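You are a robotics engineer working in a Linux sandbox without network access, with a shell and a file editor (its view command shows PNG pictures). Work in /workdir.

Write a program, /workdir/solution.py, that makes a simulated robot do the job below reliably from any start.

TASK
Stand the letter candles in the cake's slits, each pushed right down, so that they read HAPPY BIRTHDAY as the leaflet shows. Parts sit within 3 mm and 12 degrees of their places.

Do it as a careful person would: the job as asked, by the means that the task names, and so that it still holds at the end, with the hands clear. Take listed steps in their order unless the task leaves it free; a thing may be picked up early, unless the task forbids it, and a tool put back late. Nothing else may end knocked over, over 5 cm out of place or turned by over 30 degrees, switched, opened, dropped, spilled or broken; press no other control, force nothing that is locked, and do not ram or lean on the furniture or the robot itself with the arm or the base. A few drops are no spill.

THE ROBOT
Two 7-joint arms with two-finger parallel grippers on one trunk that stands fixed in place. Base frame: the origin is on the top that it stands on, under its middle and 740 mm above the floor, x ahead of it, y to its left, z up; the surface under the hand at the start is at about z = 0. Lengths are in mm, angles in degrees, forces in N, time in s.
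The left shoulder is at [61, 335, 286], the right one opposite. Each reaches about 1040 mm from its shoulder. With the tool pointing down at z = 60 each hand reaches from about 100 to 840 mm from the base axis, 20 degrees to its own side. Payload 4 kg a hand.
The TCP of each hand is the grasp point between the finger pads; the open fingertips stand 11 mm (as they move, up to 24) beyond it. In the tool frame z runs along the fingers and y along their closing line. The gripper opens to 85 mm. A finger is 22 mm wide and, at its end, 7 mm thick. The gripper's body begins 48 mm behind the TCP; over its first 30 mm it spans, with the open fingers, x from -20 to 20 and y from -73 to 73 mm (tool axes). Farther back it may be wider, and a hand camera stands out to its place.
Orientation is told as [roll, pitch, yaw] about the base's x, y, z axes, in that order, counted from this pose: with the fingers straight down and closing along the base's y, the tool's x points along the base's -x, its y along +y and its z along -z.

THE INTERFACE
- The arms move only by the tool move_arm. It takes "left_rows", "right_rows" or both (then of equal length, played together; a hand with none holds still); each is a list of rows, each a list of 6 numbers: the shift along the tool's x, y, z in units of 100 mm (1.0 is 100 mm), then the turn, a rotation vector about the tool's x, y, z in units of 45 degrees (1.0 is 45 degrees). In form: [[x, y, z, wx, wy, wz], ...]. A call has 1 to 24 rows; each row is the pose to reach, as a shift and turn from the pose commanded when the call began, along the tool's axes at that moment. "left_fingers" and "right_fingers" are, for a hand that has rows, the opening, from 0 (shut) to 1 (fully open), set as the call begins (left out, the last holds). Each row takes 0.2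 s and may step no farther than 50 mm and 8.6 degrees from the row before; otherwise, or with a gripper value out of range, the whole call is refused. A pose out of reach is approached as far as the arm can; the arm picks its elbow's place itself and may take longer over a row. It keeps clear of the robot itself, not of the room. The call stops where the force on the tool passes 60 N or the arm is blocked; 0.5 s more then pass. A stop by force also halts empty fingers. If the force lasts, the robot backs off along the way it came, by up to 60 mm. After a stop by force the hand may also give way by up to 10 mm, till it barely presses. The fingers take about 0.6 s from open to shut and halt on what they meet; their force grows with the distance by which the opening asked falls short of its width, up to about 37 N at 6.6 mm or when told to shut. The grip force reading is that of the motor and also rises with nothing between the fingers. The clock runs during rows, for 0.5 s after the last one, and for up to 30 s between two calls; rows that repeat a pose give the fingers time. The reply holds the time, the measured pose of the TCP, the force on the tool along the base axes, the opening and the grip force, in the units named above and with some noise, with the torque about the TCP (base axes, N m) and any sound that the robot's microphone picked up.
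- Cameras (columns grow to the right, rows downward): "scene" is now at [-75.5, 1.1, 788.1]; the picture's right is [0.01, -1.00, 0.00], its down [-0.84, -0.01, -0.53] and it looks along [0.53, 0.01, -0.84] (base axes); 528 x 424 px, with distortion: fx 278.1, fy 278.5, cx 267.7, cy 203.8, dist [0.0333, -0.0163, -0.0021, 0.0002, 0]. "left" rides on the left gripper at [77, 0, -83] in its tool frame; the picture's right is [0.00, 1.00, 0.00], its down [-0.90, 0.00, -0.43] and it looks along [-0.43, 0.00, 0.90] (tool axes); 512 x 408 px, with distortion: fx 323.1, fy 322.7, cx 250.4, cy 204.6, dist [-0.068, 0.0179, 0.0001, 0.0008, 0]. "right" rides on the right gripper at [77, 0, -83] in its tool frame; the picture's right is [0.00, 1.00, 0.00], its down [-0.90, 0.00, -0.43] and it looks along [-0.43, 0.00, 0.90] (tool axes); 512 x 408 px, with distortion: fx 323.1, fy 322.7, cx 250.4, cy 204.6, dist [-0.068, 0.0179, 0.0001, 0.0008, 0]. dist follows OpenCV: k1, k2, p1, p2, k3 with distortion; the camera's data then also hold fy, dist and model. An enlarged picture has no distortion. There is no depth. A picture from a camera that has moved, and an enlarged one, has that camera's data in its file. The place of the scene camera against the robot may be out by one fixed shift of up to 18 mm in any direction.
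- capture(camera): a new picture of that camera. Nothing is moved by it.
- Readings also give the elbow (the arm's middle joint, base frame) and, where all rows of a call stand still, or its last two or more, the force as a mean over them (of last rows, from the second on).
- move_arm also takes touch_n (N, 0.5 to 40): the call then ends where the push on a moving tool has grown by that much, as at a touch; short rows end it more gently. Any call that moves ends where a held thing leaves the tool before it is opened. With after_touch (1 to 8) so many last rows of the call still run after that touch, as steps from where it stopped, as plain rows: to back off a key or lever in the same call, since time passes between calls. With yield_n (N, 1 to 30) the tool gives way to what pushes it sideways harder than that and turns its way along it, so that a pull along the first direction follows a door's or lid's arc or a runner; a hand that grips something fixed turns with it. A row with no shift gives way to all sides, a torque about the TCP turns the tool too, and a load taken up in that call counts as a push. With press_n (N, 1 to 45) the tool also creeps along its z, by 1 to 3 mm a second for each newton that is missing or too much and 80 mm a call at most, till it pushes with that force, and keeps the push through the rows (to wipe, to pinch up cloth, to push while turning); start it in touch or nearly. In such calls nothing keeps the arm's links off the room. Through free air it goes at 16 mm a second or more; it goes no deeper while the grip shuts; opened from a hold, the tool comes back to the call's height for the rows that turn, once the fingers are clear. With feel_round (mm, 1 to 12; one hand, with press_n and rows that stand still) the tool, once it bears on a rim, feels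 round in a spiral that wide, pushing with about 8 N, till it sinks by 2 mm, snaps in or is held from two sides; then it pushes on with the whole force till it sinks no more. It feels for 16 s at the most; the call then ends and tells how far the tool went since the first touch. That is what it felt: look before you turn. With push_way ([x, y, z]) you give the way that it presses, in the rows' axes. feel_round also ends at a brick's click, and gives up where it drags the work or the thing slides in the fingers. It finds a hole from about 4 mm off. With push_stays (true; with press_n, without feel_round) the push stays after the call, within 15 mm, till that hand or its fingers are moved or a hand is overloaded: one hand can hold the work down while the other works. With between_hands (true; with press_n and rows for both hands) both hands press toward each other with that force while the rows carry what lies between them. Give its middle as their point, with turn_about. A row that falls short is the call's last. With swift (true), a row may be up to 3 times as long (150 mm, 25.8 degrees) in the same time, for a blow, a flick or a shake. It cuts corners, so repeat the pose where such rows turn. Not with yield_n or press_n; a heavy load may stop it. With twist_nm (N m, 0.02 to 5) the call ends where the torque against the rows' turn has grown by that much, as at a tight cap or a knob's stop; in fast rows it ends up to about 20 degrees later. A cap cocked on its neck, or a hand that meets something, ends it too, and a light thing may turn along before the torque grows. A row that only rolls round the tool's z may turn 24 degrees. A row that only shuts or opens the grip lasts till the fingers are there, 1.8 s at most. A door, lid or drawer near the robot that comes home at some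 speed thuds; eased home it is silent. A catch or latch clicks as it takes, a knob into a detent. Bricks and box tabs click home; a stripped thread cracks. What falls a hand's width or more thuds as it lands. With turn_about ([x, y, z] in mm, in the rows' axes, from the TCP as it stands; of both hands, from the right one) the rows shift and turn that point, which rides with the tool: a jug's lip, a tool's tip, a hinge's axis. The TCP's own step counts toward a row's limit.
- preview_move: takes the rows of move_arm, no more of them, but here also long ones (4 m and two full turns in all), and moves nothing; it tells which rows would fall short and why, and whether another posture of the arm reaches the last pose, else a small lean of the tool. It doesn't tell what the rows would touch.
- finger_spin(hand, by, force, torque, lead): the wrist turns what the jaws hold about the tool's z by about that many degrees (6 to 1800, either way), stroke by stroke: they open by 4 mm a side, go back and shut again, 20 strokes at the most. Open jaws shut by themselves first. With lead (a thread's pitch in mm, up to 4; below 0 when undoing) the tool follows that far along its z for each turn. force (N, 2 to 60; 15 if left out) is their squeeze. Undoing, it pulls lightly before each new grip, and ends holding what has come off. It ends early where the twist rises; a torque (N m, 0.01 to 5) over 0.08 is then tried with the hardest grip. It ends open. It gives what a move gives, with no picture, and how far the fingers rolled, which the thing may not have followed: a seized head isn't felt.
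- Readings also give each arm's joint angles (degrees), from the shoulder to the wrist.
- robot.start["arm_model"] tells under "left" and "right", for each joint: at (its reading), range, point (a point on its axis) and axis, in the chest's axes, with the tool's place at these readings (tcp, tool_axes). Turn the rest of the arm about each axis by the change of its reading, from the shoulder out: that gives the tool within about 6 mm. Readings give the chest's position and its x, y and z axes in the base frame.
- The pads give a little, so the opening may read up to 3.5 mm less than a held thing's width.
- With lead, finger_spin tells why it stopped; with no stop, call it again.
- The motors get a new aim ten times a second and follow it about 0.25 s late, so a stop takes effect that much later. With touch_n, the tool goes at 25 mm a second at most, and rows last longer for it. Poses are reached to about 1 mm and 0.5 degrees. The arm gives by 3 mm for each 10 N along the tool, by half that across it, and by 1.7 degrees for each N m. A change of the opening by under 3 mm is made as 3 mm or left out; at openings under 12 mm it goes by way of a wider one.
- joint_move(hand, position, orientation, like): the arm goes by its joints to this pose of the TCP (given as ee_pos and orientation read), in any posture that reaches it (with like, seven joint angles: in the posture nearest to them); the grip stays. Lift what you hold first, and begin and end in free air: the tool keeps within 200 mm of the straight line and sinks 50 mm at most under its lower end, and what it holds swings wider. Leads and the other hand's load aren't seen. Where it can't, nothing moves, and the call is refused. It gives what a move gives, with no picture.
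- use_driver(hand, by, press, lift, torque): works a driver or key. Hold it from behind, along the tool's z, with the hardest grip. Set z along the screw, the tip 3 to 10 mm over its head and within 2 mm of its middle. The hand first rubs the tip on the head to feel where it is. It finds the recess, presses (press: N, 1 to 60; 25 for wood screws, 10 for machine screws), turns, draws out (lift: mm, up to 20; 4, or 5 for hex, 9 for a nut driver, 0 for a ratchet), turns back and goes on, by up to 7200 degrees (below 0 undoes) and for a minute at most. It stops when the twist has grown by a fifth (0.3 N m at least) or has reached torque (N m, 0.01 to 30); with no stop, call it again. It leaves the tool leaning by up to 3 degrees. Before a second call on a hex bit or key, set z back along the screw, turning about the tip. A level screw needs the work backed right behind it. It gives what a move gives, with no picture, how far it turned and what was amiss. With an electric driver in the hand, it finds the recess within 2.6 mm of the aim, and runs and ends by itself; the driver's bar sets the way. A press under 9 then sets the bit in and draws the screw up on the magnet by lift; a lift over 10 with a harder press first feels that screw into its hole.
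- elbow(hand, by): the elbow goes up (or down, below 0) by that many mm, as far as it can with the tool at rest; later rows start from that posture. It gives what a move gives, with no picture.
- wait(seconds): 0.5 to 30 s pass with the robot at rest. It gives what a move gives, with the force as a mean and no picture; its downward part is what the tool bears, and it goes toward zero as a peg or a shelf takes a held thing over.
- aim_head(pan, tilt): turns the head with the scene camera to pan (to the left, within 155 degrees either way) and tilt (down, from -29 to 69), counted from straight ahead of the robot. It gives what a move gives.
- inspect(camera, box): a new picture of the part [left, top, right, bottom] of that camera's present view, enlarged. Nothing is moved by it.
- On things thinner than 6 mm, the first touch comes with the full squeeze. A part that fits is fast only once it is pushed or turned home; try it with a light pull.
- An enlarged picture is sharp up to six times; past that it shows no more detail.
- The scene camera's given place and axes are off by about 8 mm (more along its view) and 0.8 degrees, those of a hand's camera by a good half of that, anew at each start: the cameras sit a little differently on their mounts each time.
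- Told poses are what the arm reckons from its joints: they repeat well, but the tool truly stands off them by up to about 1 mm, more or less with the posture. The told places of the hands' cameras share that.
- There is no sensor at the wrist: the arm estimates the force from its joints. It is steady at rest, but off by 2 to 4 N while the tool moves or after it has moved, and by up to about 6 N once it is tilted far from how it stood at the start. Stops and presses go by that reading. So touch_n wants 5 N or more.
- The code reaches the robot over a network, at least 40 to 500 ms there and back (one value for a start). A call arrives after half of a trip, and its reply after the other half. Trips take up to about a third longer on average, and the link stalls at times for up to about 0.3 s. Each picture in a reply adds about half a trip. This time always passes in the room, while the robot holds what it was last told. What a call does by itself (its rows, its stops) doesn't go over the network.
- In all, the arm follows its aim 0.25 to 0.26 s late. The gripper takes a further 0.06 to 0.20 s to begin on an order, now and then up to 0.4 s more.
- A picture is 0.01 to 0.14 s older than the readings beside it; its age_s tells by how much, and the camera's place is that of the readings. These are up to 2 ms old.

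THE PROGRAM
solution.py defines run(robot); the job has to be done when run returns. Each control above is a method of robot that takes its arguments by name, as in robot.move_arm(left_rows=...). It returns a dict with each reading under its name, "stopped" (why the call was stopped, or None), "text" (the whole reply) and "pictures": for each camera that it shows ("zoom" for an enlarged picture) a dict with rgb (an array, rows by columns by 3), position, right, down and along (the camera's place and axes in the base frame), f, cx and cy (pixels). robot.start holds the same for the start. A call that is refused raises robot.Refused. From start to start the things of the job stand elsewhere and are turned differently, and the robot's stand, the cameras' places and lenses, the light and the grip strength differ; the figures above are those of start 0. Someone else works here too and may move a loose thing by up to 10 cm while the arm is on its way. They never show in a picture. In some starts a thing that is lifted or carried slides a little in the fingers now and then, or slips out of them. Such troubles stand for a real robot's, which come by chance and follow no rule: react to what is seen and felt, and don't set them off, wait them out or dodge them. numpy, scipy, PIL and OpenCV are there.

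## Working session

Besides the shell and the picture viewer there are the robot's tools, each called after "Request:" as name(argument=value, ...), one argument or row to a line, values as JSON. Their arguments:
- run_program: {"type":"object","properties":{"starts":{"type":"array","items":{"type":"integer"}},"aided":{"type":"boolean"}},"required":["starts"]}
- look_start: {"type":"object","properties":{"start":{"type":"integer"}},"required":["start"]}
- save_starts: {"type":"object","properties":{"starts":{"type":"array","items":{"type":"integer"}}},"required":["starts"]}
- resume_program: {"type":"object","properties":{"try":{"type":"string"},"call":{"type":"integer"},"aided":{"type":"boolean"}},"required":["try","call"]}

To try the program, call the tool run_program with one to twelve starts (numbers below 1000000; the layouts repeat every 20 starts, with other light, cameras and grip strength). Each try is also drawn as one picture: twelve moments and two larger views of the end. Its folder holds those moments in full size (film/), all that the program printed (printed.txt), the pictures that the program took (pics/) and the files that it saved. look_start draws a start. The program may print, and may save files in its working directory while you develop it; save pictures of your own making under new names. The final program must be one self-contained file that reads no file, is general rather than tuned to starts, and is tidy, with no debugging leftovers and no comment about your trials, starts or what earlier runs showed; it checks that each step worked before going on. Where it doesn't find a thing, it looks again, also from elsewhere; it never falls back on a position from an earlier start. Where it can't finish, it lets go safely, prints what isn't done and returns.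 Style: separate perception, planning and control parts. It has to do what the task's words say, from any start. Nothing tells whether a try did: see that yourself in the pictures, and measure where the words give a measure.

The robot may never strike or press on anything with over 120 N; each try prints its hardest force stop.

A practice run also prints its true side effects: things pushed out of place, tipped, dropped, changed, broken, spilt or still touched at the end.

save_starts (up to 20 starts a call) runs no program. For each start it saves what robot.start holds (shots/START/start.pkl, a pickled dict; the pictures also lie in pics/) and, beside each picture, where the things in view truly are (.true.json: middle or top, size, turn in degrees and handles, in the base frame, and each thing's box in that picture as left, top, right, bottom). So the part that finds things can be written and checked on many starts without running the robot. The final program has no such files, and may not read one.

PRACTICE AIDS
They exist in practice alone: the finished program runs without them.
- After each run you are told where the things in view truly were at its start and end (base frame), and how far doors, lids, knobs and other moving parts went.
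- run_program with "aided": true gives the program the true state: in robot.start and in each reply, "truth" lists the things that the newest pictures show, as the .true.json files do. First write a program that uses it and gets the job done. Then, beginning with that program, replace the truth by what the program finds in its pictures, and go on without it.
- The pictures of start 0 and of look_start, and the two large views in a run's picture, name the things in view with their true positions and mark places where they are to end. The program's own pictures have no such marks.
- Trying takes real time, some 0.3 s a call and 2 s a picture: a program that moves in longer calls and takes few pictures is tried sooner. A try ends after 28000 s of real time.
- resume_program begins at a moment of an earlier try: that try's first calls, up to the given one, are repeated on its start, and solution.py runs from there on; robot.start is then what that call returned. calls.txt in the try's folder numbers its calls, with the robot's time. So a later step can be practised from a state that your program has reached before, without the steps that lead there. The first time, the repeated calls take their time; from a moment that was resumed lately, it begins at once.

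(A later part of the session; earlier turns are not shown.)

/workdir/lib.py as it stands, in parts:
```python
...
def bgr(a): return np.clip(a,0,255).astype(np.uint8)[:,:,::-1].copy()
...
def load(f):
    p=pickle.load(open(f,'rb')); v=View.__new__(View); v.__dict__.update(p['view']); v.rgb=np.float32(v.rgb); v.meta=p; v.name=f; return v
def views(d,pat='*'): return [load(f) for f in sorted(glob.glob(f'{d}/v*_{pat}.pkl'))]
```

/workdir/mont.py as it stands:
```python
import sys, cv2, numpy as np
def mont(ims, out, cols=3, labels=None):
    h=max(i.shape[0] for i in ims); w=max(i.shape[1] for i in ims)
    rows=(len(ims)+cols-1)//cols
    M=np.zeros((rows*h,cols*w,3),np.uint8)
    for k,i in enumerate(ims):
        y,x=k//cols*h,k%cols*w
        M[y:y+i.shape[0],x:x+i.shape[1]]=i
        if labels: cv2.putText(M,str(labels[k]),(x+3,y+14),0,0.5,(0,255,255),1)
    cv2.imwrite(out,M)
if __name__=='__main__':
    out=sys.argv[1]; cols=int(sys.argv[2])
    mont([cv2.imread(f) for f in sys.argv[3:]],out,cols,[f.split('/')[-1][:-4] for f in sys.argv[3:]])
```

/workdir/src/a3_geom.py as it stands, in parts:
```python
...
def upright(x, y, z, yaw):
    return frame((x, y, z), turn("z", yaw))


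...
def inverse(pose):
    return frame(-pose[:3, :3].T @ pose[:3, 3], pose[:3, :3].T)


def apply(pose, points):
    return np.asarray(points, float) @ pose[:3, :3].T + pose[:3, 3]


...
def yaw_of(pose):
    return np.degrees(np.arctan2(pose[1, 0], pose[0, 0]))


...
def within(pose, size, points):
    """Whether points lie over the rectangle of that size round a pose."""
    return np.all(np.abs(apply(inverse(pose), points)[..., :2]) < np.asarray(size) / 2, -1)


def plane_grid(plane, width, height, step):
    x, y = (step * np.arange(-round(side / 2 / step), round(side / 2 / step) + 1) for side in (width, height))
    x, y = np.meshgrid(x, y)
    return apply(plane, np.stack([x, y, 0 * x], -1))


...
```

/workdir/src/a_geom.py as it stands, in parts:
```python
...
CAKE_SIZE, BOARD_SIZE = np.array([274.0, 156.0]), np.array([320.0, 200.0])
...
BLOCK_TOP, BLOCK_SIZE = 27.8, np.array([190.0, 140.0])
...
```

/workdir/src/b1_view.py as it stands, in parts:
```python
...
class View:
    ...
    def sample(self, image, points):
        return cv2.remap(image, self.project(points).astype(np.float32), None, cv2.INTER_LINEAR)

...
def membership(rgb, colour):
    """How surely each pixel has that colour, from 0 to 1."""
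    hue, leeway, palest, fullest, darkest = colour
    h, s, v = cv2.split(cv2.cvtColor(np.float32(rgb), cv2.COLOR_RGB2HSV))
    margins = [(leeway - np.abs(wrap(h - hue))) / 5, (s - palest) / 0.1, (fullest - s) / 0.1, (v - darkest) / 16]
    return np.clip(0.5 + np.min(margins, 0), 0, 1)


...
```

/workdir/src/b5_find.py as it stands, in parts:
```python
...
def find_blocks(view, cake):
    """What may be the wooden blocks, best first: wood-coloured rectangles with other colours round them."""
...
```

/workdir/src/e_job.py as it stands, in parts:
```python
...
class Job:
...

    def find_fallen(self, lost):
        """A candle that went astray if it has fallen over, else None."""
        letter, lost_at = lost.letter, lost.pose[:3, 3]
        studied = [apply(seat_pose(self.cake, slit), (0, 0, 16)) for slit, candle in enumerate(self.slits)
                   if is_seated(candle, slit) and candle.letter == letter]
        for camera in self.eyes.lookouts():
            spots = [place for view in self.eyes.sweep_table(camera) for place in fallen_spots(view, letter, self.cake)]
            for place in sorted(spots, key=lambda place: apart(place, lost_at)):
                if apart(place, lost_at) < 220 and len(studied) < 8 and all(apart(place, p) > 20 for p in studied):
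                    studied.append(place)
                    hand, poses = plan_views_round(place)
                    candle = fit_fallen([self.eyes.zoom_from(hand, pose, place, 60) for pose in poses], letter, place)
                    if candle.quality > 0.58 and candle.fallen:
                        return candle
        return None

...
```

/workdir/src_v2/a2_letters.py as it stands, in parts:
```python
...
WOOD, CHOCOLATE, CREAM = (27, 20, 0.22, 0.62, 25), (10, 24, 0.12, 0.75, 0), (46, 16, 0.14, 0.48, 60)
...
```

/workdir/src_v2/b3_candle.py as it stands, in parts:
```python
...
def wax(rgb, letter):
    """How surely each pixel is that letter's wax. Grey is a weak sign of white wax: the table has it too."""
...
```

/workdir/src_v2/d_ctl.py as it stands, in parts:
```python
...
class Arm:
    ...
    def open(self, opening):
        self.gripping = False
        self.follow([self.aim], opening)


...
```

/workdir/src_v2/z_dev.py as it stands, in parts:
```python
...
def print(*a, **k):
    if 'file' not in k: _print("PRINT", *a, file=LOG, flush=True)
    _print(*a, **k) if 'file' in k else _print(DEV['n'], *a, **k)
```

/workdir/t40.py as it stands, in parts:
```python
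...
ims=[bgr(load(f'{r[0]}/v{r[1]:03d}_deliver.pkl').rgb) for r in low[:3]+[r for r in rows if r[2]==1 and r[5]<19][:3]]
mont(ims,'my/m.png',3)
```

```bash
cd /workdir && awk '/^17[0-9] /{f=1} /^19[0-9] /{f=0} f' runs/019_start0/log.txt | cut -c1-170; grep -h "fit_fallen\|plan_rescue\|plan_lay\|PRINT\|fallen_spots T" runs/019_start*/log.txt | grep -v REFUSED | cut -c1-200
```

```text
170 move_arm left t=339.8 [336.7, 240.1, 60.2] [-0.1, 0.8, -91.6] J[19, 26, 0, 134, 2, 21, -109] F[-0.3, -0.1, 0.9] g=16.4 
171 move_arm left t=341.0 [336.8, 240.2, 60.3] [0.0, 0.3, -91.6] J[18, 26, -1, 134, 2, 20, -108] F[-0.1, 0.0, 0.9] g=2.3 
   @171 plan_lay_down (335.9,227.3,38.9 y100.6) up [ 0.  1. -0.]
172 move_arm left t=342.7 [336.8, 240.5, 179.9] [0.0, 0.3, -91.6] J[18, 8, 0, 124, 0, 48, -107] F[1.9, -0.1, 0.9] g=2.3 
173 joint_move left t=345.2 [319.5, -0.6, 259.7] [-0.2, 0.2, -89.9] J[51, 18, -1, 94, 0, 68, -142] F[0.3, 0.7, -0.2] g=2.3 
174 move_arm left t=347.7 [320.6, 0.2, 260.3] [0.2, -45.2, -90.2] J[7, 9, -18, 126, -63, 43, -66] F[1.0, 0.5, -0.9] g=2.3 
   @174 plan_move ===== 2 P right side 1 lean -0
175 joint_move right t=351.1 [318.4, -126.3, 354.1] [0.5, 45.5, -90.0] J[-5, -4, -1, 119, -48, 75, 112] F[2.3, -4.4, -0.5] g=22.0 
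   @176 fit_standing P q=0.86 (319.4,-24.8,255.2 y89.7) moved [ 1.2  0.9 -0. ]
177 move_arm right t=352.8 [319.1, -75.3, 303.7] [0.4, 45.6, -90.1] J[0, 1, -7, 126, -54, 60, 114] F[1.2, -2.7, -1.0] g=26.0 
   @178 fit_standing P q=0.93 (319.6,-24.4,255.6 y91.2) moved [ 0.5 -0.2  1. ]
179 move_arm right t=355.2 [319.0, -46.9, 277.9] [1.0, 45.6, -89.2] J[4, 5, -10, 128, -59, 52, 117] F[0.6, -2.7, 0.6] g=26.0 
180 move_arm right t=356.4 [319.1, -47.0, 277.9] [1.0, 45.6, -89.2] J[4, 5, -10, 128, -59, 52, 117] F[0.7, -2.6, 0.9] g=8.1 
181 move_arm left t=357.6 [320.4, 0.0, 260.2] [0.2, -45.2, -90.3] J[7, 9, -18, 126, -63, 43, -66] F[1.2, 0.4, -0.9] g=26.0 
182 move_arm left t=359.0 [320.2, 56.9, 316.5] [0.3, -45.2, -90.3] J[0, 1, -12, 123, -54, 60, -72] F[0.7, 1.0, -2.5] g=26.0 
184 joint_move left t=363.6 [350.2, 351.3, 254.2] [22.6, -6.2, -136.8] J[-20, 0, 9, 123, -27, 61, -1] F[1.6, 0.4, -1.2] g=26.0 
185 joint_move left t=367.5 [225.3, 625.1, 229.7] [0.2, -0.1, 179.8] J[-59, 10, 2, 111, 0, 59, 62] F[0.7, 0.3, 0.0] g=26.0 
PRINT REFUSED joint_move it found no way there; nothing moved {'hand': 'right', 'position': [437.46930538312415, -8.611051808835018, 180.0], 'orientation': [0.0, -0.02771
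187 move_arm right t=369.1 [320.2, -200.3, 260.0] [1.0, 45.7, -89.3] J[-16, 8, 5, 129, -46, 71, 138] F[1.5, -0.9, 0.6] g=8.1 
PRINT REFUSED joint_move it found no way there; nothing moved {'hand': 'right', 'position': [437.46930538312415, -8.611051808835018, 180.0], 'orientation': [0.0, -0.02771
PRINT Looking again: the right arm finds no way.
189 joint_move right t=374.0 [224.6, -625.6, 229.6] [-0.1, -0.1, 179.9] J[-60, 10, 2, 112, 0, 59, 61] F[3.0, -0.2, -1.3] g=8.1 
   @191 find_cake (405.7,-11.5,62.4 y-84.6) [ 7  7 24 24 24 24 24 24 24 24 24 24 24]
   @191 find_cake (411.1,-10.9,62.2 y95.4) [4 4 4 4 4 0 2 4 4 2 0 0 0]
   @191 read_slit 0 survey H q=0.80 h=0.0
   @191 read_slit 1 survey A q=0.89 h=0.2
   @192 find_blocks (337.5,272.3,27.8 y-92.0) (332.4,-319.5,27.8 y-100.0) (260.6,-619.7,27.8 y-36.0)
   @193 find_standing A0.95(302.4,254.7,27.8 y-92.0) R0.93(382.6,252.8,27.8 y-92.0) H0.91(304.9,342.9,27.8 y-92.0) B0.91(304.0,298.5,27.8 y-92.0) Y0.90(381.6,208.9,27.8 y
   @194 find_standing P0.96(392.2,-269.3,27.8 y-100.0) Y0.96(304.5,-295.4,27.8 y-100.0) T0.93(313.7,-252.3,27.8 y-100.0) I0.93(374.0,-355.2,27.8 y-100.0) D0.82(383.2,-312
PRINT dev: letting go of P [395.2 243.   34.2]
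PRINT Looking again: the candle is not in the fingers.
   @131 fit_fallen P q=0.90 centre [398.2 276.8  37.7] up [ 0.1  1.  -0. ] true [([398.0, 275.0, 38.0], 90, 84.0), ([393.0, -268.0, 34.0], 0, -102.0)]
   @133 plan_rescue ('left', array([-2., -0., 14.])) 16.075446030979766
   @138 plan_lay_down (335.9,227.3,38.4 y-47.7) up [-0. -1. -0.]
   @164 fit_fallen P q=0.90 centre [335.9 220.1  37.6] up [-0. -1. -0.] true [([336.0, 223.0, 38.0], 90, -93.0), ([393.0, -268.0, 34.0], 0, -102.0)]
   @166 plan_rescue ('left', array([ -2.,  -0., -14.])) 16
   @171 plan_lay_down (335.9,227.3,38.9 y100.6) up [ 0.  1. -0.]
PRINT Looking again: the right arm finds no way.
PRINT dev: letting go of D [ 379.6 -175.3   47. ]
PRINT Looking again: the candle is not in the fingers.
   @356 fit_fallen D q=0.75 centre [ 407.3 -179.4   10.4] up [1.  0.1 0. ] true [([406.0, -178.0, 9.0], 88, -81.0)]
   @358 plan_rescue None None
PRINT Looking again: there is no room to take the fallen D.
   @377 fit_fallen D q=0.71 centre [ 407.7 -179.5   10.3] up [1.  0.1 0.1] true [([406.0, -178.0, 9.0], 88, -81.0)]
   @379 plan_rescue None None
PRINT Looking again: there is no room to take the fallen D.
   @398 fit_fallen D q=0.67 centre [ 407.4 -178.6    9.9] up [1.  0.1 0. ] true [([406.0, -178.0, 9.0], 88, -81.0)]
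   @400 plan_rescue None None
PRINT Looking again: there is no room to take the fallen D.
   @419 fit_fallen D q=0.68 centre [ 407.5 -178.4    9.5] up [1.  0.1 0. ] true [([406.0, -178.0, 9.0], 88, -81.0)]
   @421 plan_rescue None None
PRINT Looking again: there is no room to take the fallen D.
PRINT dev: letting go of H [360.5  52.2  55.8]
PRINT Looking again: the candle is not in the fingers.
   @481 fit_fallen H q=0.83 centre [267.3  42.2   2.6] up [1.  0.1 0. ] true [([433.0, 52.0, 70.0], 0, -85.0), ([266.0, 43.0, 4.0], 90, -82.0)]
   @484 plan_rescue ('left', array([ -0.,   2., -14.])) 16
   @490 plan_lay_down (335.9,227.3,31.9 y-2.0) up [0. 1. 0.]
PRINT Not done: D (slit 11).
PRINT dev: letting go of H [388.9  83.2  52.6]
PRINT Looking again: the candle is not in the fingers.
   @85 fit_fallen H q=0.84 centre [398.2 112.7  10. ] up [ 0.4  0.9 -0. ] true [([398.0, 111.0, 11.0], 90, 70.0), ([296.0, 298.0, 34.0], 0, -94.0)]
   @89 plan_rescue ('left', array([  2.,   0., -14.])) 16
   @96 plan_lay_down (322.9,181.8,38.7 y95.1) up [-0.1 -1.  -0. ]
PRINT dev: letting go of Y [371.2  26.7  44.5]
PRINT Looking again: the candle is not in the fingers.
   @207 fit_fallen Y q=0.88 centre [340.7  31.7  66.5] up [-1.   0.1  0. ] true [([343.0, 32.0, 68.0], 90, -97.0), ([299.0, -374.0, 34.0], 0, -92.0)]
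   @211 plan_rescue ('left', array([  0.,   2., -14.])) 16
   @218 plan_lay_down (326.4,183.6,31.8 y-2.0) up [0. 1. 0.]
PRINT dev: letting go of R [361.1 158.6  35.4]
PRINT Looking again: the candle is not in the fingers.
   @326 fit_fallen R q=0.79 centre [362.2 192.   37.8] up [ 0.1  1.  -0. ] true [([362.0, 191.0, 39.0], 90, 166.0)]
   @329 plan_rescue ('left', array([ -2.,   0., -14.])) 16
   @335 plan_lay_down (326.4,183.6,38.6 y-153.6) up [-0. -1. -0.]
PRINT Looking again: the candle is not in the fingers.
   @357 fit_fallen R q=0.78 centre [362.  187.   37.7] up [0.1 1.  0. ] true [([362.0, 186.0, 39.0], 90, -179.0)]
   @360 plan_rescue ('left', array([ -2.,   0., -14.])) 16
   @367 plan_lay_down (322.9,181.8,38.4 y-35.6) up [0.1 1.  0. ]
PRINT All candles are seated: HAPPY BIRTHDAY.
PRINT dev: letting go of P [379.4 275.6  34. ]
PRINT Looking again: the candle is not in the fingers.
   @180 fit_fallen P q=0.87 centre [463.2 342.2   3.4] up [-0.6 -0.8 -0. ] true [([465.0, 344.0, 4.0], 90, 146.0), ([405.0, 20.0, 70.0], 0, -93.0)]
   @182 plan_rescue ('left', array([ -0.,   2., -14.])) 16
   @187 plan_lay_down (333.1,-260.2,32.5 y10.0) up [-0.2  1.  -0. ]
PRINT dev: letting go of T [ 304.7 -197.    34.5]
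PRINT Looking again: the candle is not in the fingers.
   @331 fallen_spots T [[333.0, -188.0, 18.0]] true [([324.0, -195.0, 4.0], 90, -82.0)]
   @331 fallen_spots T [[333.0, -188.0, 18.0]] true [([324.0, -195.0, 4.0], 90, -82.0)]
   @331 fallen_spots T [] true [([324.0, -195.0, 4.0], 90, -82.0)]
   @340 fit_fallen T q=0.87 centre [ 326.  -194.3    2.4] up [ 1.   0.1 -0. ] true [([324.0, -195.0, 4.0], 90, -82.0)]
   @343 plan_rescue None None
PRINT Looking again: there is no room to take the fallen T.
   @351 fallen_spots T [[333.0, -188.0, 18.0]] true [([324.0, -195.0, 4.0], 90, -82.0)]
   @351 fallen_spots T [[333.0, -188.0, 18.0]] true [([324.0, -195.0, 4.0], 90, -82.0)]
   @351 fallen_spots T [] true [([324.0, -195.0, 4.0], 90, -82.0)]
   @360 fit_fallen T q=0.88 centre [ 326.  -194.2    2.4] up [ 1.   0.1 -0. ] true [([324.0, -195.0, 4.0], 90, -82.0)]
   @363 plan_rescue None None
PRINT Looking again: there is no room to take the fallen T.
   @371 fallen_spots T [[333.0, -188.0, 18.0]] true [([324.0, -195.0, 4.0], 90, -82.0)]
   @371 fallen_spots T [[333.0, -188.0, 18.0]] true [([324.0, -195.0, 4.0], 90, -82.0)]
   @371 fallen_spots T [] true [([324.0, -195.0, 4.0], 90, -82.0)]
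   @380 fit_fallen T q=0.90 centre [ 326.  -194.     2.8] up [ 1.   0.1 -0. ] true [([324.0, -195.0, 4.0], 90, -82.0)]
   @383 plan_rescue None None
PRINT Looking again: there is no room to take the fallen T.
   @391 fallen_spots T [[333.0, -188.0, 18.0]] true [([324.0, -195.0, 4.0], 90, -82.0)]
   @391 fallen_spots T [[333.0, -188.0, 18.0]] true [([324.0, -195.0, 4.0], 90, -82.0)]
   @391 fallen_spots T [] true [([324.0, -195.0, 4.0], 90, -82.0)]
   @400 fit_fallen T q=0.89 centre [ 325.9 -194.     3.1] up [ 1.   0.1 -0. ] true [([324.0, -195.0, 4.0], 90, -82.0)]
   @403 plan_rescue None None
PRINT Looking again: there is no room to take the fallen T.
PRINT dev: letting go of Y [340.6 -19.6  56.9]
PRINT Looking again: the candle is not in the fingers.
PRINT Looking again: the fingers didn't shut on the candle as they should.
PRINT Looking again: the fingers didn't shut on the candle as they should.
PRINT Looking again: the T is not where it stood.
PRINT Not done: T (slit 9), Y (slit 13).
```

```bash
cd /workdir && cat > t41.py <<'EOF'
from lib import *
ims=[]
for d in sorted(glob.glob('runs/019_*')):
    V=views(d,'zoom_from')
    for v in V[1::3]:
        ims.append(cv2.putText(cv2.resize(bgr(v.rgb*1.3),(250,250)),d[-6:]+v.name[-19:-14],(5,20),0,0.6,(255,255,255),1))
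mont(ims,'my/m.png',6)
EOF
python t41.py
```

```text
(no output)
```

View /workdir/my/m.png

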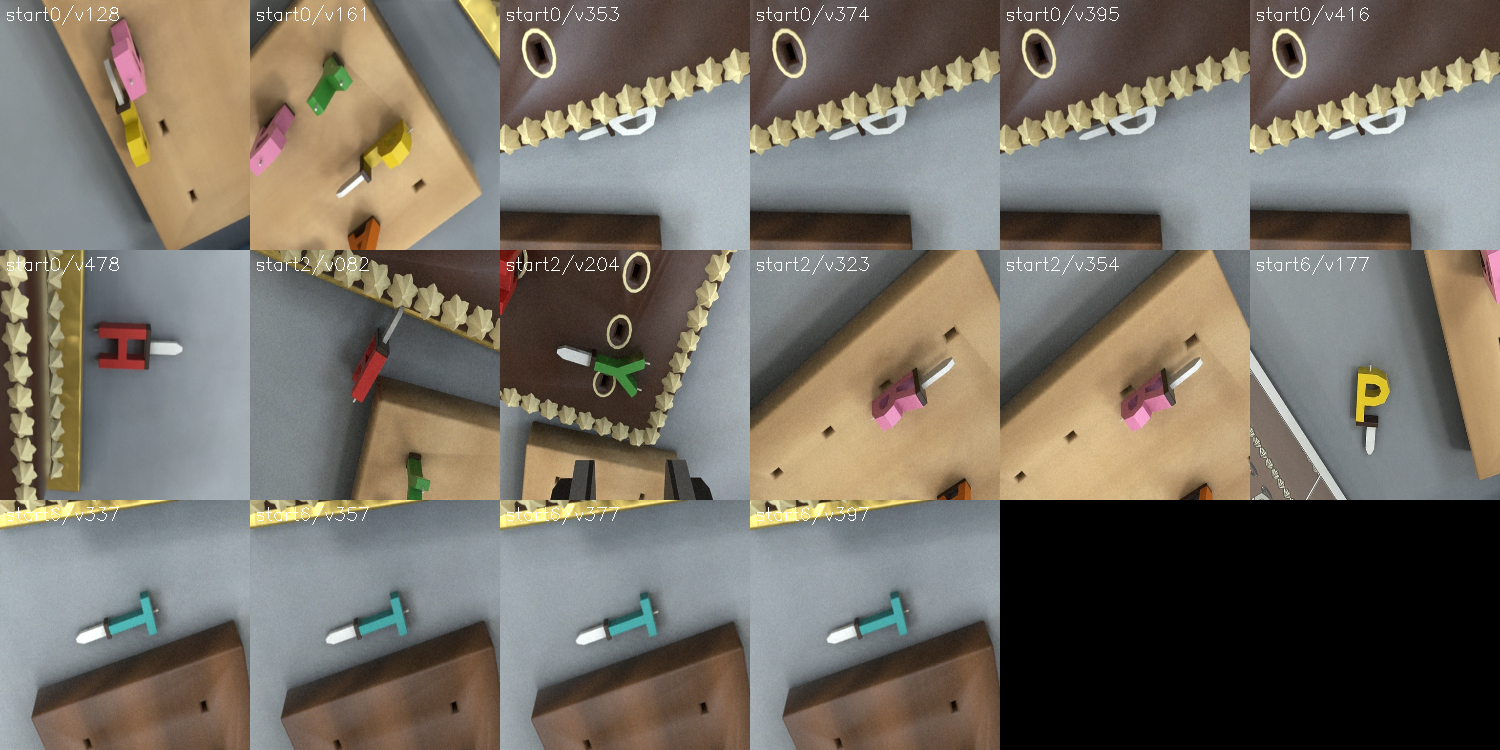

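```bash
cd /workdir && awk '/letting go of Y/{f=1} f' runs/019_start6/log.txt | grep -v "joint_move\|move_arm\|find_cake\|refine\|measure\|lowered" | cut -c1-210 | head -50; cat > t42.py <<'EOF'
from lib import *
V=[v for v in views('runs/019_start6') if 442<int(v.name.split('/v')[1][:3])<500]
ims=[cv2.putText(cv2.resize(bgr(v.rgb*1.3),(400,330)),v.name[16:-4],(5,20),0,0.6,(255,255,255),1) for v in V if 'find_fallen' in v.name or 'sweep' in v.name or 'listcomp' in v.name or 'spot' in v.name]
mont(ims[:12],'my/m.png',4)
EOF
python t42.py
```

```text
PRINT dev: letting go of Y [340.6 -19.6  56.9]
PRINT Looking again: the candle is not in the fingers.
   @447 read_slit 0 survey H q=0.82 h=-0.2
   @447 read_slit 1 survey A q=0.90 h=0.2
   @447 read_slit 2 survey P q=0.88 h=0.0
   @447 read_slit 3 survey P q=0.89 h=0.5
   @447 read_slit 4 survey Y q=0.86 h=0.0
   @447 read_slit 5 survey B q=0.96 h=1.0
   @447 read_slit 6 survey I q=0.91 h=0.5
   @447 read_slit 7 survey R q=0.92 h=0.7
   @447 read_slit 9 survey H q=0.84 h=0.0
   @447 read_slit 10 survey D q=0.94 h=0.0
   @448 find_blocks (340.9,-304.5,27.8 y-80.0) (323.3,319.8,27.8 y-100.0) (268.5,-615.6,27.8 y-36.0) (599.8,-619.4,27.8 y-176.0)
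   @450 find_standing A0.94(286.4,306.7,27.8 y-100.0)
   @453 fallen_spots Y [[411.0, -44.0, 70.0]] true [([370.0, -25.0, 68.0], 90, -96.0), ([402.0, -41.0, 70.0], 0, -93.0)]
   @453 fallen_spots Y [[398.0, -33.0, 70.0]] true [([370.0, -25.0, 68.0], 90, -96.0), ([402.0, -41.0, 70.0], 0, -93.0)]
   @453 fallen_spots Y [] true [([370.0, -25.0, 68.0], 90, -96.0), ([402.0, -41.0, 70.0], 0, -93.0)]
   @455 fallen_spots Y [] true [([370.0, -25.0, 68.0], 90, -96.0), ([402.0, -41.0, 70.0], 0, -93.0)]
   @457 fallen_spots Y [[394.0, -35.0, 70.0]] true [([370.0, -25.0, 68.0], 90, -96.0), ([402.0, -41.0, 70.0], 0, -93.0)]
   @459 fallen_spots Y [] true [([370.0, -25.0, 68.0], 90, -96.0), ([402.0, -41.0, 70.0], 0, -93.0)]
   @462 fallen_spots Y [] true [([370.0, -25.0, 68.0], 90, -96.0), ([402.0, -41.0, 70.0], 0, -93.0)]
   @464 fallen_spots Y [[394.0, -34.0, 70.0]] true [([370.0, -25.0, 68.0], 90, -96.0), ([402.0, -41.0, 70.0], 0, -93.0)]
   @466 fallen_spots Y [] true [([370.0, -25.0, 68.0], 90, -96.0), ([402.0, -41.0, 70.0], 0, -93.0)]
   @466 plan_move ===== 11 A right side -1 lean -5
   @469 fit_standing A q=0.95 (287.3,307.3,27.8 y-100.0) moved [-0.8  0.8  0. ]
   @471 fit_standing A q=0.93 (287.2,307.4,27.8 y-99.9) moved [ 0.  -0.1  0. ]
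   @488 fit_in_slit A q=0.90 h=1.3
   @494 read_slit 0 survey H q=0.83 h=-0.2
   @494 read_slit 1 survey A q=0.91 h=0.2
   @494 read_slit 2 survey P q=0.88 h=0.0
   @494 read_slit 3 survey P q=0.88 h=0.5
   @494 read_slit 4 survey Y q=0.86 h=0.0
   @494 read_slit 5 survey B q=0.96 h=1.0
   @494 read_slit 6 survey I q=0.91 h=0.5
   @494 read_slit 7 survey R q=0.92 h=0.7
   @494 read_slit 9 survey H q=0.83 h=0.0
   @494 read_slit 10 survey D q=0.95 h=0.0
   @494 read_slit 11 survey A q=0.92 h=0.5
   @495 find_blocks (340.9,-304.5,27.8 y-80.0) (327.2,319.1,27.8 y-100.0) (266.2,-618.8,27.8 y-36.0) (599.8,-619.4,27.8 y-176.0)
   @498 find_standing T0.70(359.5,-639.4,27.8 y-36.0)
   @501 find_blocks (333.7,322.4,27.8 y-96.0)
   @504 find_blocks (347.9,-244.0,27.8 y-160.0) (329.8,310.5,27.8 y-100.0)
   @508 find_blocks (327.9,323.0,27.8 y-100.0)
   @512 find_blocks (344.3,-309.2,27.8 y-84.0) (82.6,-619.5,27.8 y-176.0) (232.6,-618.0,27.8 y-4.0)
   @517 find_blocks (366.6,-246.7,27.8 y-172.0) (310.7,270.0,27.8 y-40.0)
   @521 find_blocks (341.6,-308.4,27.8 y-80.0) (190.9,-619.9,27.8 y-176.0)
   @523 plan_move ===== 8 T right side 1 lean -0
   @526 fit_standing T q=0.55 (387.1,-638.0,27.8 y35.5) moved [21.5 17.4 71.5]
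   @528 fit_standing T q=0.51 (397.6,-617.1,27.8 y93.5) moved [20.6 10.9 58. ]
PRINT Looking again: the fingers didn't shut on the candle as they should.
```

View /workdir/my/m.png

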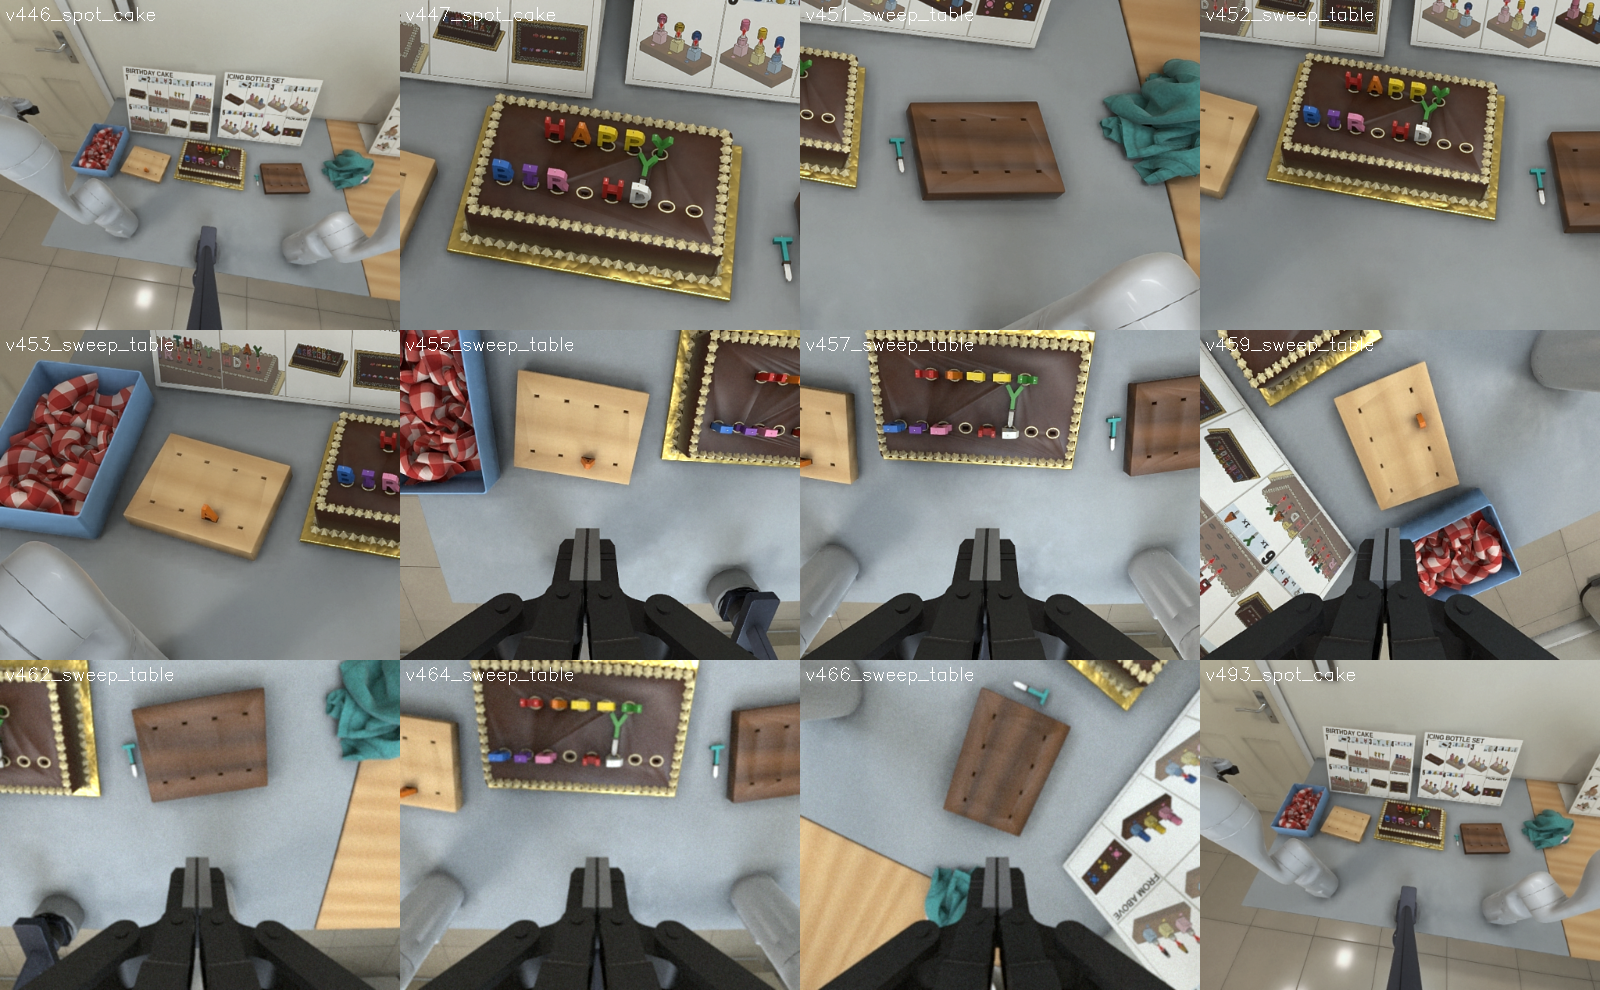

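```bash
cd /workdir && python - <<'EOF'
import re,glob,numpy as np
q1=[];q2=[];fs=[]
for d in sorted(glob.glob('runs/01[1-46]_*')+glob.glob('runs/019_start2')):
    k=0
    for l in open(d+'/log.txt'):
        if 'plan_move' in l: k=0
        m=re.search(r'fit_standing (\w) q=([\d.]+) .* moved \[(.*)\]',l)
        if m:
            mv=np.array(m[3].split(),float); (q1 if k==0 else q2).append((float(m[2]),m[1],round(np.hypot(*mv[:2]),1),abs(mv[2]),d[5:])); k+=1
        if 'find_standing' in l: fs+=[(float(b),a,d[5:]) for a,b in re.findall(r' ([A-Z])(0\.\d\d)\(',l)]
for q in q1,q2:
    print(len(q),sorted(q)[:8]); print(sorted([x[2] for x in q])[-6:],sorted([float(x[3]) for x in q])[-6:])
print(sorted(fs)[:25])
EOF
cat > t43.py <<'EOF'
from lib import *
import re
step=4.0
inner = within(np.eye(4), BLOCK_SIZE + 6, plane_grid(np.eye(4), *(BLOCK_SIZE + 70), step))
T=[];F=[]
for d in sorted(glob.glob('runs/01[2-9]_*')):
    log=open(d+'/log.txt').read()
    m=re.search(r'find_blocks \(([-\d.]+),([-\d.]+),27.8 y([-\d.]+)\) \(([-\d.]+),([-\d.]+),27.8 y([-\d.]+)\)',log); B=np.array(m.groups(),float).reshape(2,3)
    m=re.findall(r'calibrate .*\(([-\d.]+),([-\d.]+),62.5 y([-\d.]+)\)',log)[-1]; cake=upright(float(m[0]),float(m[1]),62.5,float(m[2]))
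    n=0
    for v in views(d,'survey'):
        if v.meta['args']: continue
        n+=1
        if n>8: break
        wood=membership(cv2.GaussianBlur(v.rgb,(0,0),0.7),WOOD)
        for b in find_blocks(v,cake):
            g=plane_grid(b,*(BLOCK_SIZE+70),step); w=v.sample(wood,g)*~within(cake,BOARD_SIZE,g)
            k=np.argmin(np.hypot(*(B[:,:2]-b[:2,3]).T)); e=np.hypot(*(B[k,:2]-b[:2,3])); a=abs((yaw_of(b)-B[k,2]+90)%180-90)
            (T if e<20 and a<9 else F).append((round(float(w[inner].mean()-w[~inner].mean()),2),round(float(w[~inner].mean()),2),v.meta['cam'],int(b[0,3]),int(b[1,3])))
print(sorted(T)[:14]); print(sorted(F)[::-1][:30])
EOF
python t43.py
```

```text
357 [(0.68, 'B', np.float64(0.7), np.float64(2.0), '019_start2'), (0.71, 'B', np.float64(0.8), np.float64(1.5), '012_start111'), (0.75, 'R', np.float64(1.1), np.float64(0.0), '012_start110'), (0.76, 'R', np.float64(0.6), np.float64(1.5), '012_start109'), (0.77, 'R', np.float64(12.1), np.float64(1.5), '013_start201'), (0.78, 'A', np.float64(3.5), np.float64(1.0), '013_start201'), (0.78, 'A', np.float64(4.4), np.float64(0.5), '013_start201'), (0.78, 'B', np.float64(0.3), np.float64(0.5), '016_start6')]
[np.float64(3.9), np.float64(4.1), np.float64(4.4), np.float64(5.0), np.float64(5.1), np.float64(12.1)] [2.5, 2.5, 2.5, 3.0, 3.0, 3.5]
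357 [(0.63, 'B', np.float64(0.3), np.float64(0.5), '016_start6'), (0.64, 'B', np.float64(0.1), np.float64(0.5), '012_start109'), (0.64, 'B', np.float64(0.4), np.float64(0.0), '012_start111'), (0.65, 'B', np.float64(0.3), np.float64(1.4), '014_start219'), (0.65, 'B', np.float64(0.4), np.float64(0.0), '012_start110'), (0.65, 'B', np.float64(0.4), np.float64(0.5), '012_start108'), (0.65, 'B', np.float64(0.4), np.float64(0.5), '012_start112'), (0.67, 'B', np.float64(0.5), np.float64(0.0), '013_start219')]
[np.float64(1.7), np.float64(1.8), np.float64(2.4), np.float64(4.3), np.float64(5.0), np.float64(12.7)] [1.4, 1.5, 1.5, 1.5, 2.0, 6.0]
[(0.68, 'R', '019_start2'), (0.68, 'R', '019_start2'), (0.71, 'D', '012_start112'), (0.72, 'D', '013_start202'), (0.73, 'D', '012_start108'), (0.73, 'D', '013_start202'), (0.74, 'D', '012_start110'), (0.74, 'D', '012_start111'), (0.74, 'D', '013_start218'), (0.75, 'D', '012_start114'), (0.75, 'D', '019_start2'), (0.75, 'D', '019_start2'), (0.76, 'D', '012_start111'), (0.76, 'D', '012_start113'), (0.76, 'D', '013_start219'), (0.76, 'D', '019_start2'), (0.76, 'D', '019_start2'), (0.76, 'D', '019_start2'), (0.77, 'D', '012_start109'), (0.77, 'D', '013_start215'), (0.77, 'D', '013_start219'), (0.77, 'D', '014_start219'), (0.77, 'D', '016_start6'), (0.78, 'D', '013_start219'), (0.78, 'D', '014_start219')]
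[(0.6, 0.0, 'left', 342, 264), (0.64, 0.01, 'scene', 221, -401), (0.64, 0.01, 'scene', 221, -401), (0.73, 0.01, 'scene', 225, -384), (0.74, 0.0, 'scene', 232, -374), (0.75, 0.02, 'scene', 276, -451), (0.78, 0.0, 'left', 331, 222), (0.78, 0.02, 'scene', 276, -454), (0.79, 0.0, 'right', 337, -324), (0.8, 0.0, 'scene', 213, -323), (0.8, 0.0, 'scene', 231, -290), (0.81, 0.0, 'scene', 231, -290), (0.81, 0.01, 'scene', 291, -358), (0.81, 0.01, 'scene', 317, -280)]
[(0.7, 0.25, 'scene', 528, -619), (0.7, 0.25, 'scene', 528, -619), (0.69, 0.26, 'scene', 528, -619), (0.68, 0.16, 'scene', 266, -618), (0.68, 0.16, 'scene', 266, -618), (0.68, 0.16, 'scene', 266, -618), (0.68, 0.16, 'scene', 266, -618), (0.68, 0.16, 'scene', 260, -619), (0.68, 0.16, 'scene', 251, -618), (0.68, 0.15, 'scene', 268, -615), (0.68, 0.15, 'scene', 266, -618), (0.68, 0.15, 'scene', 266, -618), (0.68, 0.15, 'scene', 266, -618), (0.68, 0.14, 'scene', 262, -616), (0.67, 0.25, 'scene', 528, -619), (0.67, 0.18, 'scene', 260, -619), (0.64, 0.16, 'scene', 256, -619), (0.63, 0.18, 'scene', 249, -618), (0.6, 0.3, 'scene', 599, -619), (0.59, 0.31, 'scene', 599, -619), (0.59, 0.31, 'scene', 599, -619), (0.57, 0.33, 'scene', 599, -619), (0.57, 0.33, 'scene', 599, -619), (0.57, 0.33, 'scene', 599, -619), (0.57, 0.33, 'scene', 599, -619), (0.57, 0.33, 'scene', 599, -619), (0.57, 0.33, 'scene', 599, -619), (0.57, 0.33, 'scene', 599, -619), (0.57, 0.33, 'scene', 599, -619), (0.57, 0.32, 'scene', 599, -619)]
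```

```bash
cd /workdir && cat > t44.py <<'EOF'
from lib import *
import re
v=load('runs/019_start6/v457_sweep_table.pkl'); T=v.meta['tools'][v.meta['cam']]
ims=[]
for x in (11,0):
    ys,zs=np.arange(-70,70,0.2),np.arange(30,-50,-0.2)
    Y,Z=np.meshgrid(ys,zs)
    im=bgr(v.sample(v.rgb,apply(T,np.stack([0*Y+x,Y,Z],-1)))*2.2)
    for z in range(24,-50,-10): cv2.line(im,(0,int((30-z)*5)),(700,int((30-z)*5)),(0,255,0),1); cv2.putText(im,f"up {24-z}",(2,int((30-z)*5)-2),0,0.4,(0,0,255),1)
    for y in range(-60,70,10): cv2.line(im,(int((y+70)*5),0),(int((y+70)*5),400),(0,255,255) if y==0 else (0,160,0),1)
    ims.append(im)
cv2.imwrite('my/m.png',np.hstack(ims))
SL=np.array([(x,y) for x in (-66,-22,22,66) for y in (-40,40)])
res=[]
for d in sorted(glob.glob('runs/01[2-9]_*')):
    for l in open(d+'/log.txt'):
        if 'find_blocks' in l: B=np.array(re.findall(r'\(([-\d.]+),([-\d.]+),27.8 y([-\d.]+)\)',l),float)
        if 'find_standing' in l:
            for a,q,x,y in re.findall(r' ([A-Z])(0\.\d\d)\(([-\d.]+),([-\d.]+)',l):
                p=np.array([x,y],float); b=B[np.argmin(np.hypot(*(B[:,:2]-p).T))]
                loc=apply(inverse(upright(*b[:2],0,b[2])),[*p,0])[:2]
                res.append((round(float(np.hypot(*(SL-loc).T).min()),1),a,q,d[5:],l.split()[0]))
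print(len(res)); print(sorted(res)[::-1][:50])
EOF
python t44.py
```

```text
764
[(33.5, 'T', '0.62', '019_start6', '@606'), (32.4, 'P', '0.73', '019_start0', '@151'), (27.4, 'T', '0.55', '019_start6', '@587'), (27.4, 'T', '0.55', '019_start6', '@546'), (23.1, 'D', '0.76', '013_start219', '@46'), (21.7, 'T', '0.70', '019_start6', '@498'), (14.9, 'R', '0.68', '019_start2', '@344'), (13.8, 'P', '0.76', '017_start0', '@296'), (13.7, 'P', '0.76', '017_start0', '@362'), (13.7, 'P', '0.75', '017_start0', '@441'), (13.6, 'P', '0.80', '019_start0', '@118'), (13.6, 'D', '0.77', '013_start219', '@46'), (13.3, 'P', '0.78', '017_start0', '@211'), (13.3, 'P', '0.78', '017_start0', '@163'), (13.3, 'P', '0.78', '017_start0', '@140'), (13.3, 'P', '0.78', '017_start0', '@118'), (12.7, 'D', '0.77', '014_start219', '@46'), (12.1, 'P', '0.96', '019_start0', '@52'), (11.9, 'P', '0.96', '019_start0', '@194'), (11.9, 'P', '0.96', '019_start0', '@152'), (11.9, 'P', '0.96', '019_start0', '@119'), (11.7, 'P', '0.95', '013_start200', '@53'), (11.5, 'B', '0.61', '018_start2', '@297'), (11.4, 'B', '0.60', '018_start2', '@236'), (11.2, 'P', '0.95', '016_start4', '@53'), (11.2, 'A', '0.89', '012_start111', '@50'), (11.1, 'P', '0.96', '016_start9', '@51'), (11.1, 'D', '0.81', '013_start200', '@53'), (11.1, 'B', '0.58', '018_start2', '@287'), (11.1, 'A', '0.91', '016_start6', '@52'), (11.0, 'D', '0.80', '019_start0', '@52'), (11.0, 'B', '0.58', '018_start2', '@226'), (10.9, 'A', '0.89', '012_start111', '@165'), (10.7, 'T', '0.93', '019_start0', '@52'), (10.7, 'P', '0.95', '012_start114', '@48'), (10.6, 'D', '0.80', '016_start9', '@51'), (10.5, 'D', '0.82', '019_start0', '@194'), (10.5, 'D', '0.82', '019_start0', '@119'), (10.5, 'D', '0.81', '019_start0', '@152'), (10.4, 'T', '0.93', '019_start0', '@194'),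 (10.4, 'T', '0.93', '019_start0', '@152'), (10.4, 'T', '0.93', '019_start0', '@119'), (10.3, 'T', '0.94', '013_start200', '@53'), (10.1, 'I', '0.94', '013_start200', '@53'), (10.1, 'D', '0.85', '016_start4', '@53'), (10.0, 'P', '0.96', '012_start109', '@51'), (9.9, 'Y', '0.89', '012_start111', '@50'), (9.8, 'Y', '0.88', '012_start111', '@165'), (9.8, 'T', '0.94', '016_start9', '@51'), (9.8, 'I', '0.93', '016_start9', '@51')]
```

View /workdir/my/m.png

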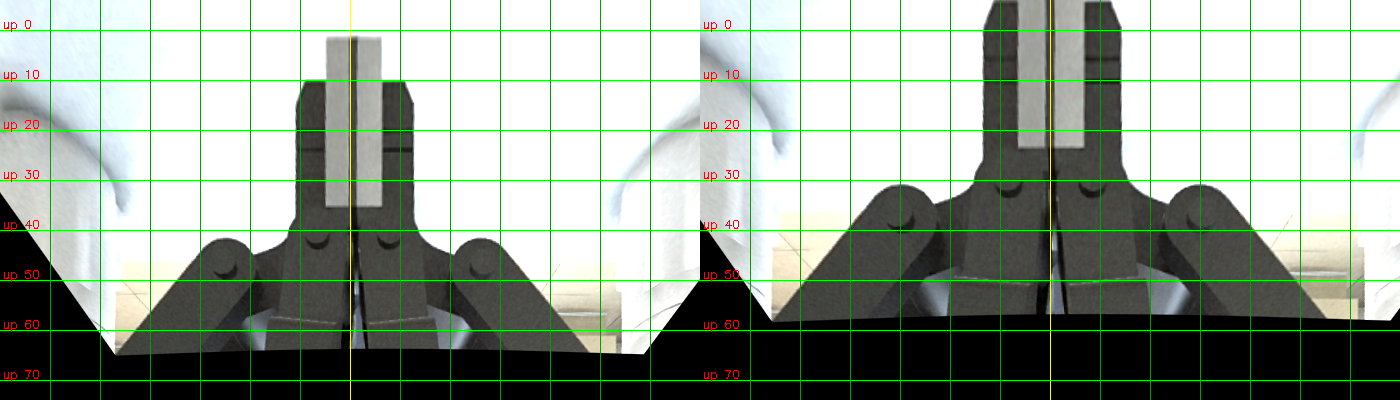

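```bash
cd /workdir && grep -h "find_standing\|find_blocks\| D " runs/013_start219/log.txt runs/014_start219/log.txt | cut -c1-260; python - <<'EOF'
import re,glob
from collections import Counter
for d in sorted(glob.glob('/workdir/runs/01[1-9]_*')):
    L=[l for l in open(d+'/log.txt') if 'find_standing' in l][:2]
    c=Counter(re.findall(r' ([A-Z])0\.\d\d\(',' '.join(L)))
    if c!=Counter('HAPPYBIRTHDAY'): print(d,c-Counter('HAPPYBIRTHDAY'),Counter('HAPPYBIRTHDAY')-c)
EOF
cat > t45.py <<'EOF'
from lib import *
V=[load(f'runs/013_start219/v0{n}_survey.pkl') for n in (45,46)]
ims=[]
for v in V: ims+=[bgr(v.rgb*1.3),bgr(np.dstack([wax(cv2.GaussianBlur(v.rgb,(0,0),0.8),'D')*255]*3))]
mont([cv2.resize(i,(600,500)) for i in ims],'my/m.png',2)
EOF
python t45.py
```

```text
   @44 find_blocks (232.2,179.2,27.8 y-96.0) (219.3,-402.6,27.8 y-96.0)
   @45 find_standing P0.96(276.6,198.0,27.8 y-96.0) A0.95(191.5,163.3,27.8 y-96.0) R0.93(270.8,154.0,27.8 y-96.0) Y0.92(265.8,110.4,27.8 y-96.0) H0.91(201.8,251.1,27.8 y-96.0) B0.90(196.8,206.8,27.8 y-96.0) H0.90(281.1,241.6,27.8 y-96.0)
   @46 find_standing P0.97(269.9,-348.3,27.8 y-96.0) Y0.95(185.8,-384.4,27.8 y-96.0) I0.94(261.1,-435.9,27.8 y-96.0) T0.92(190.5,-340.3,27.8 y-96.0) A0.91(257.5,-480.3,27.8 y-96.0) D0.78(265.4,-392.3,27.8 y-96.0) D0.77(174.6,-477.5,27.8 y-96.0) D0.76(149.9,-45
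   @211 plan_move ===== 10 D left side 1 lean -20
   @218 fit_standing D q=0.99 (265.7,-394.4,27.8 y-96.5) moved [ 2.   0.5 -0.5]
   @220 fit_standing D q=0.96 (265.8,-394.3,27.8 y-96.0) moved [-0.1  0.1  0.5]
   @230 measure_slide D [ 0.4  0.  -0.1] 
   @235 fit_in_slit D q=0.95 h=2.5
   @327 read_slit 10 D q=0.92 h=0.7
   @44 find_blocks (232.2,179.2,27.8 y-96.0) (223.3,-403.1,27.8 y-96.0)
   @45 find_standing P0.95(275.6,198.1,27.8 y-96.0) A0.95(190.7,163.5,27.8 y-96.0) R0.93(270.4,154.3,27.8 y-96.0) H0.91(200.8,250.8,27.8 y-96.0) B0.90(195.9,206.8,27.8 y-96.0) Y0.90(265.2,110.7,27.8 y-96.0) H0.89(280.3,241.7,27.8 y-96.0)
   @46 find_standing P0.96(270.6,-348.1,27.8 y-96.0) I0.95(262.2,-435.9,27.8 y-96.0) Y0.95(186.7,-384.6,27.8 y-96.0) T0.92(191.2,-340.4,27.8 y-96.0) A0.91(258.8,-480.3,27.8 y-96.0) D0.78(266.6,-392.2,27.8 y-96.0) D0.77(174.7,-477.1,27.8 y-96.0)
   @227 plan_move ===== 10 D left side 1 lean -20
   @234 fit_standing D q=1.00 (265.2,-393.3,27.8 y-96.0) moved [ 1.2 -1.2  0. ]
   @236 fit_standing D q=0.98 (265.0,-393.3,27.8 y-96.0) moved [-0.  -0.2  0. ]
   @246 measure_slide D [-0.2 -0.   0.1] true [-0.6 -0.2  0.2]
   @253 fit_in_slit D q=0.94 h=-0.0
   @353 read_slit 10 survey D q=0.92 h=1.2
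   @398 read_slit 10 examine D q=0.97 h=0.8
/workdir/runs/013_start219 Counter({'D': 2}) Counter()
/workdir/runs/014_start219 Counter({'D': 1}) Counter()
```

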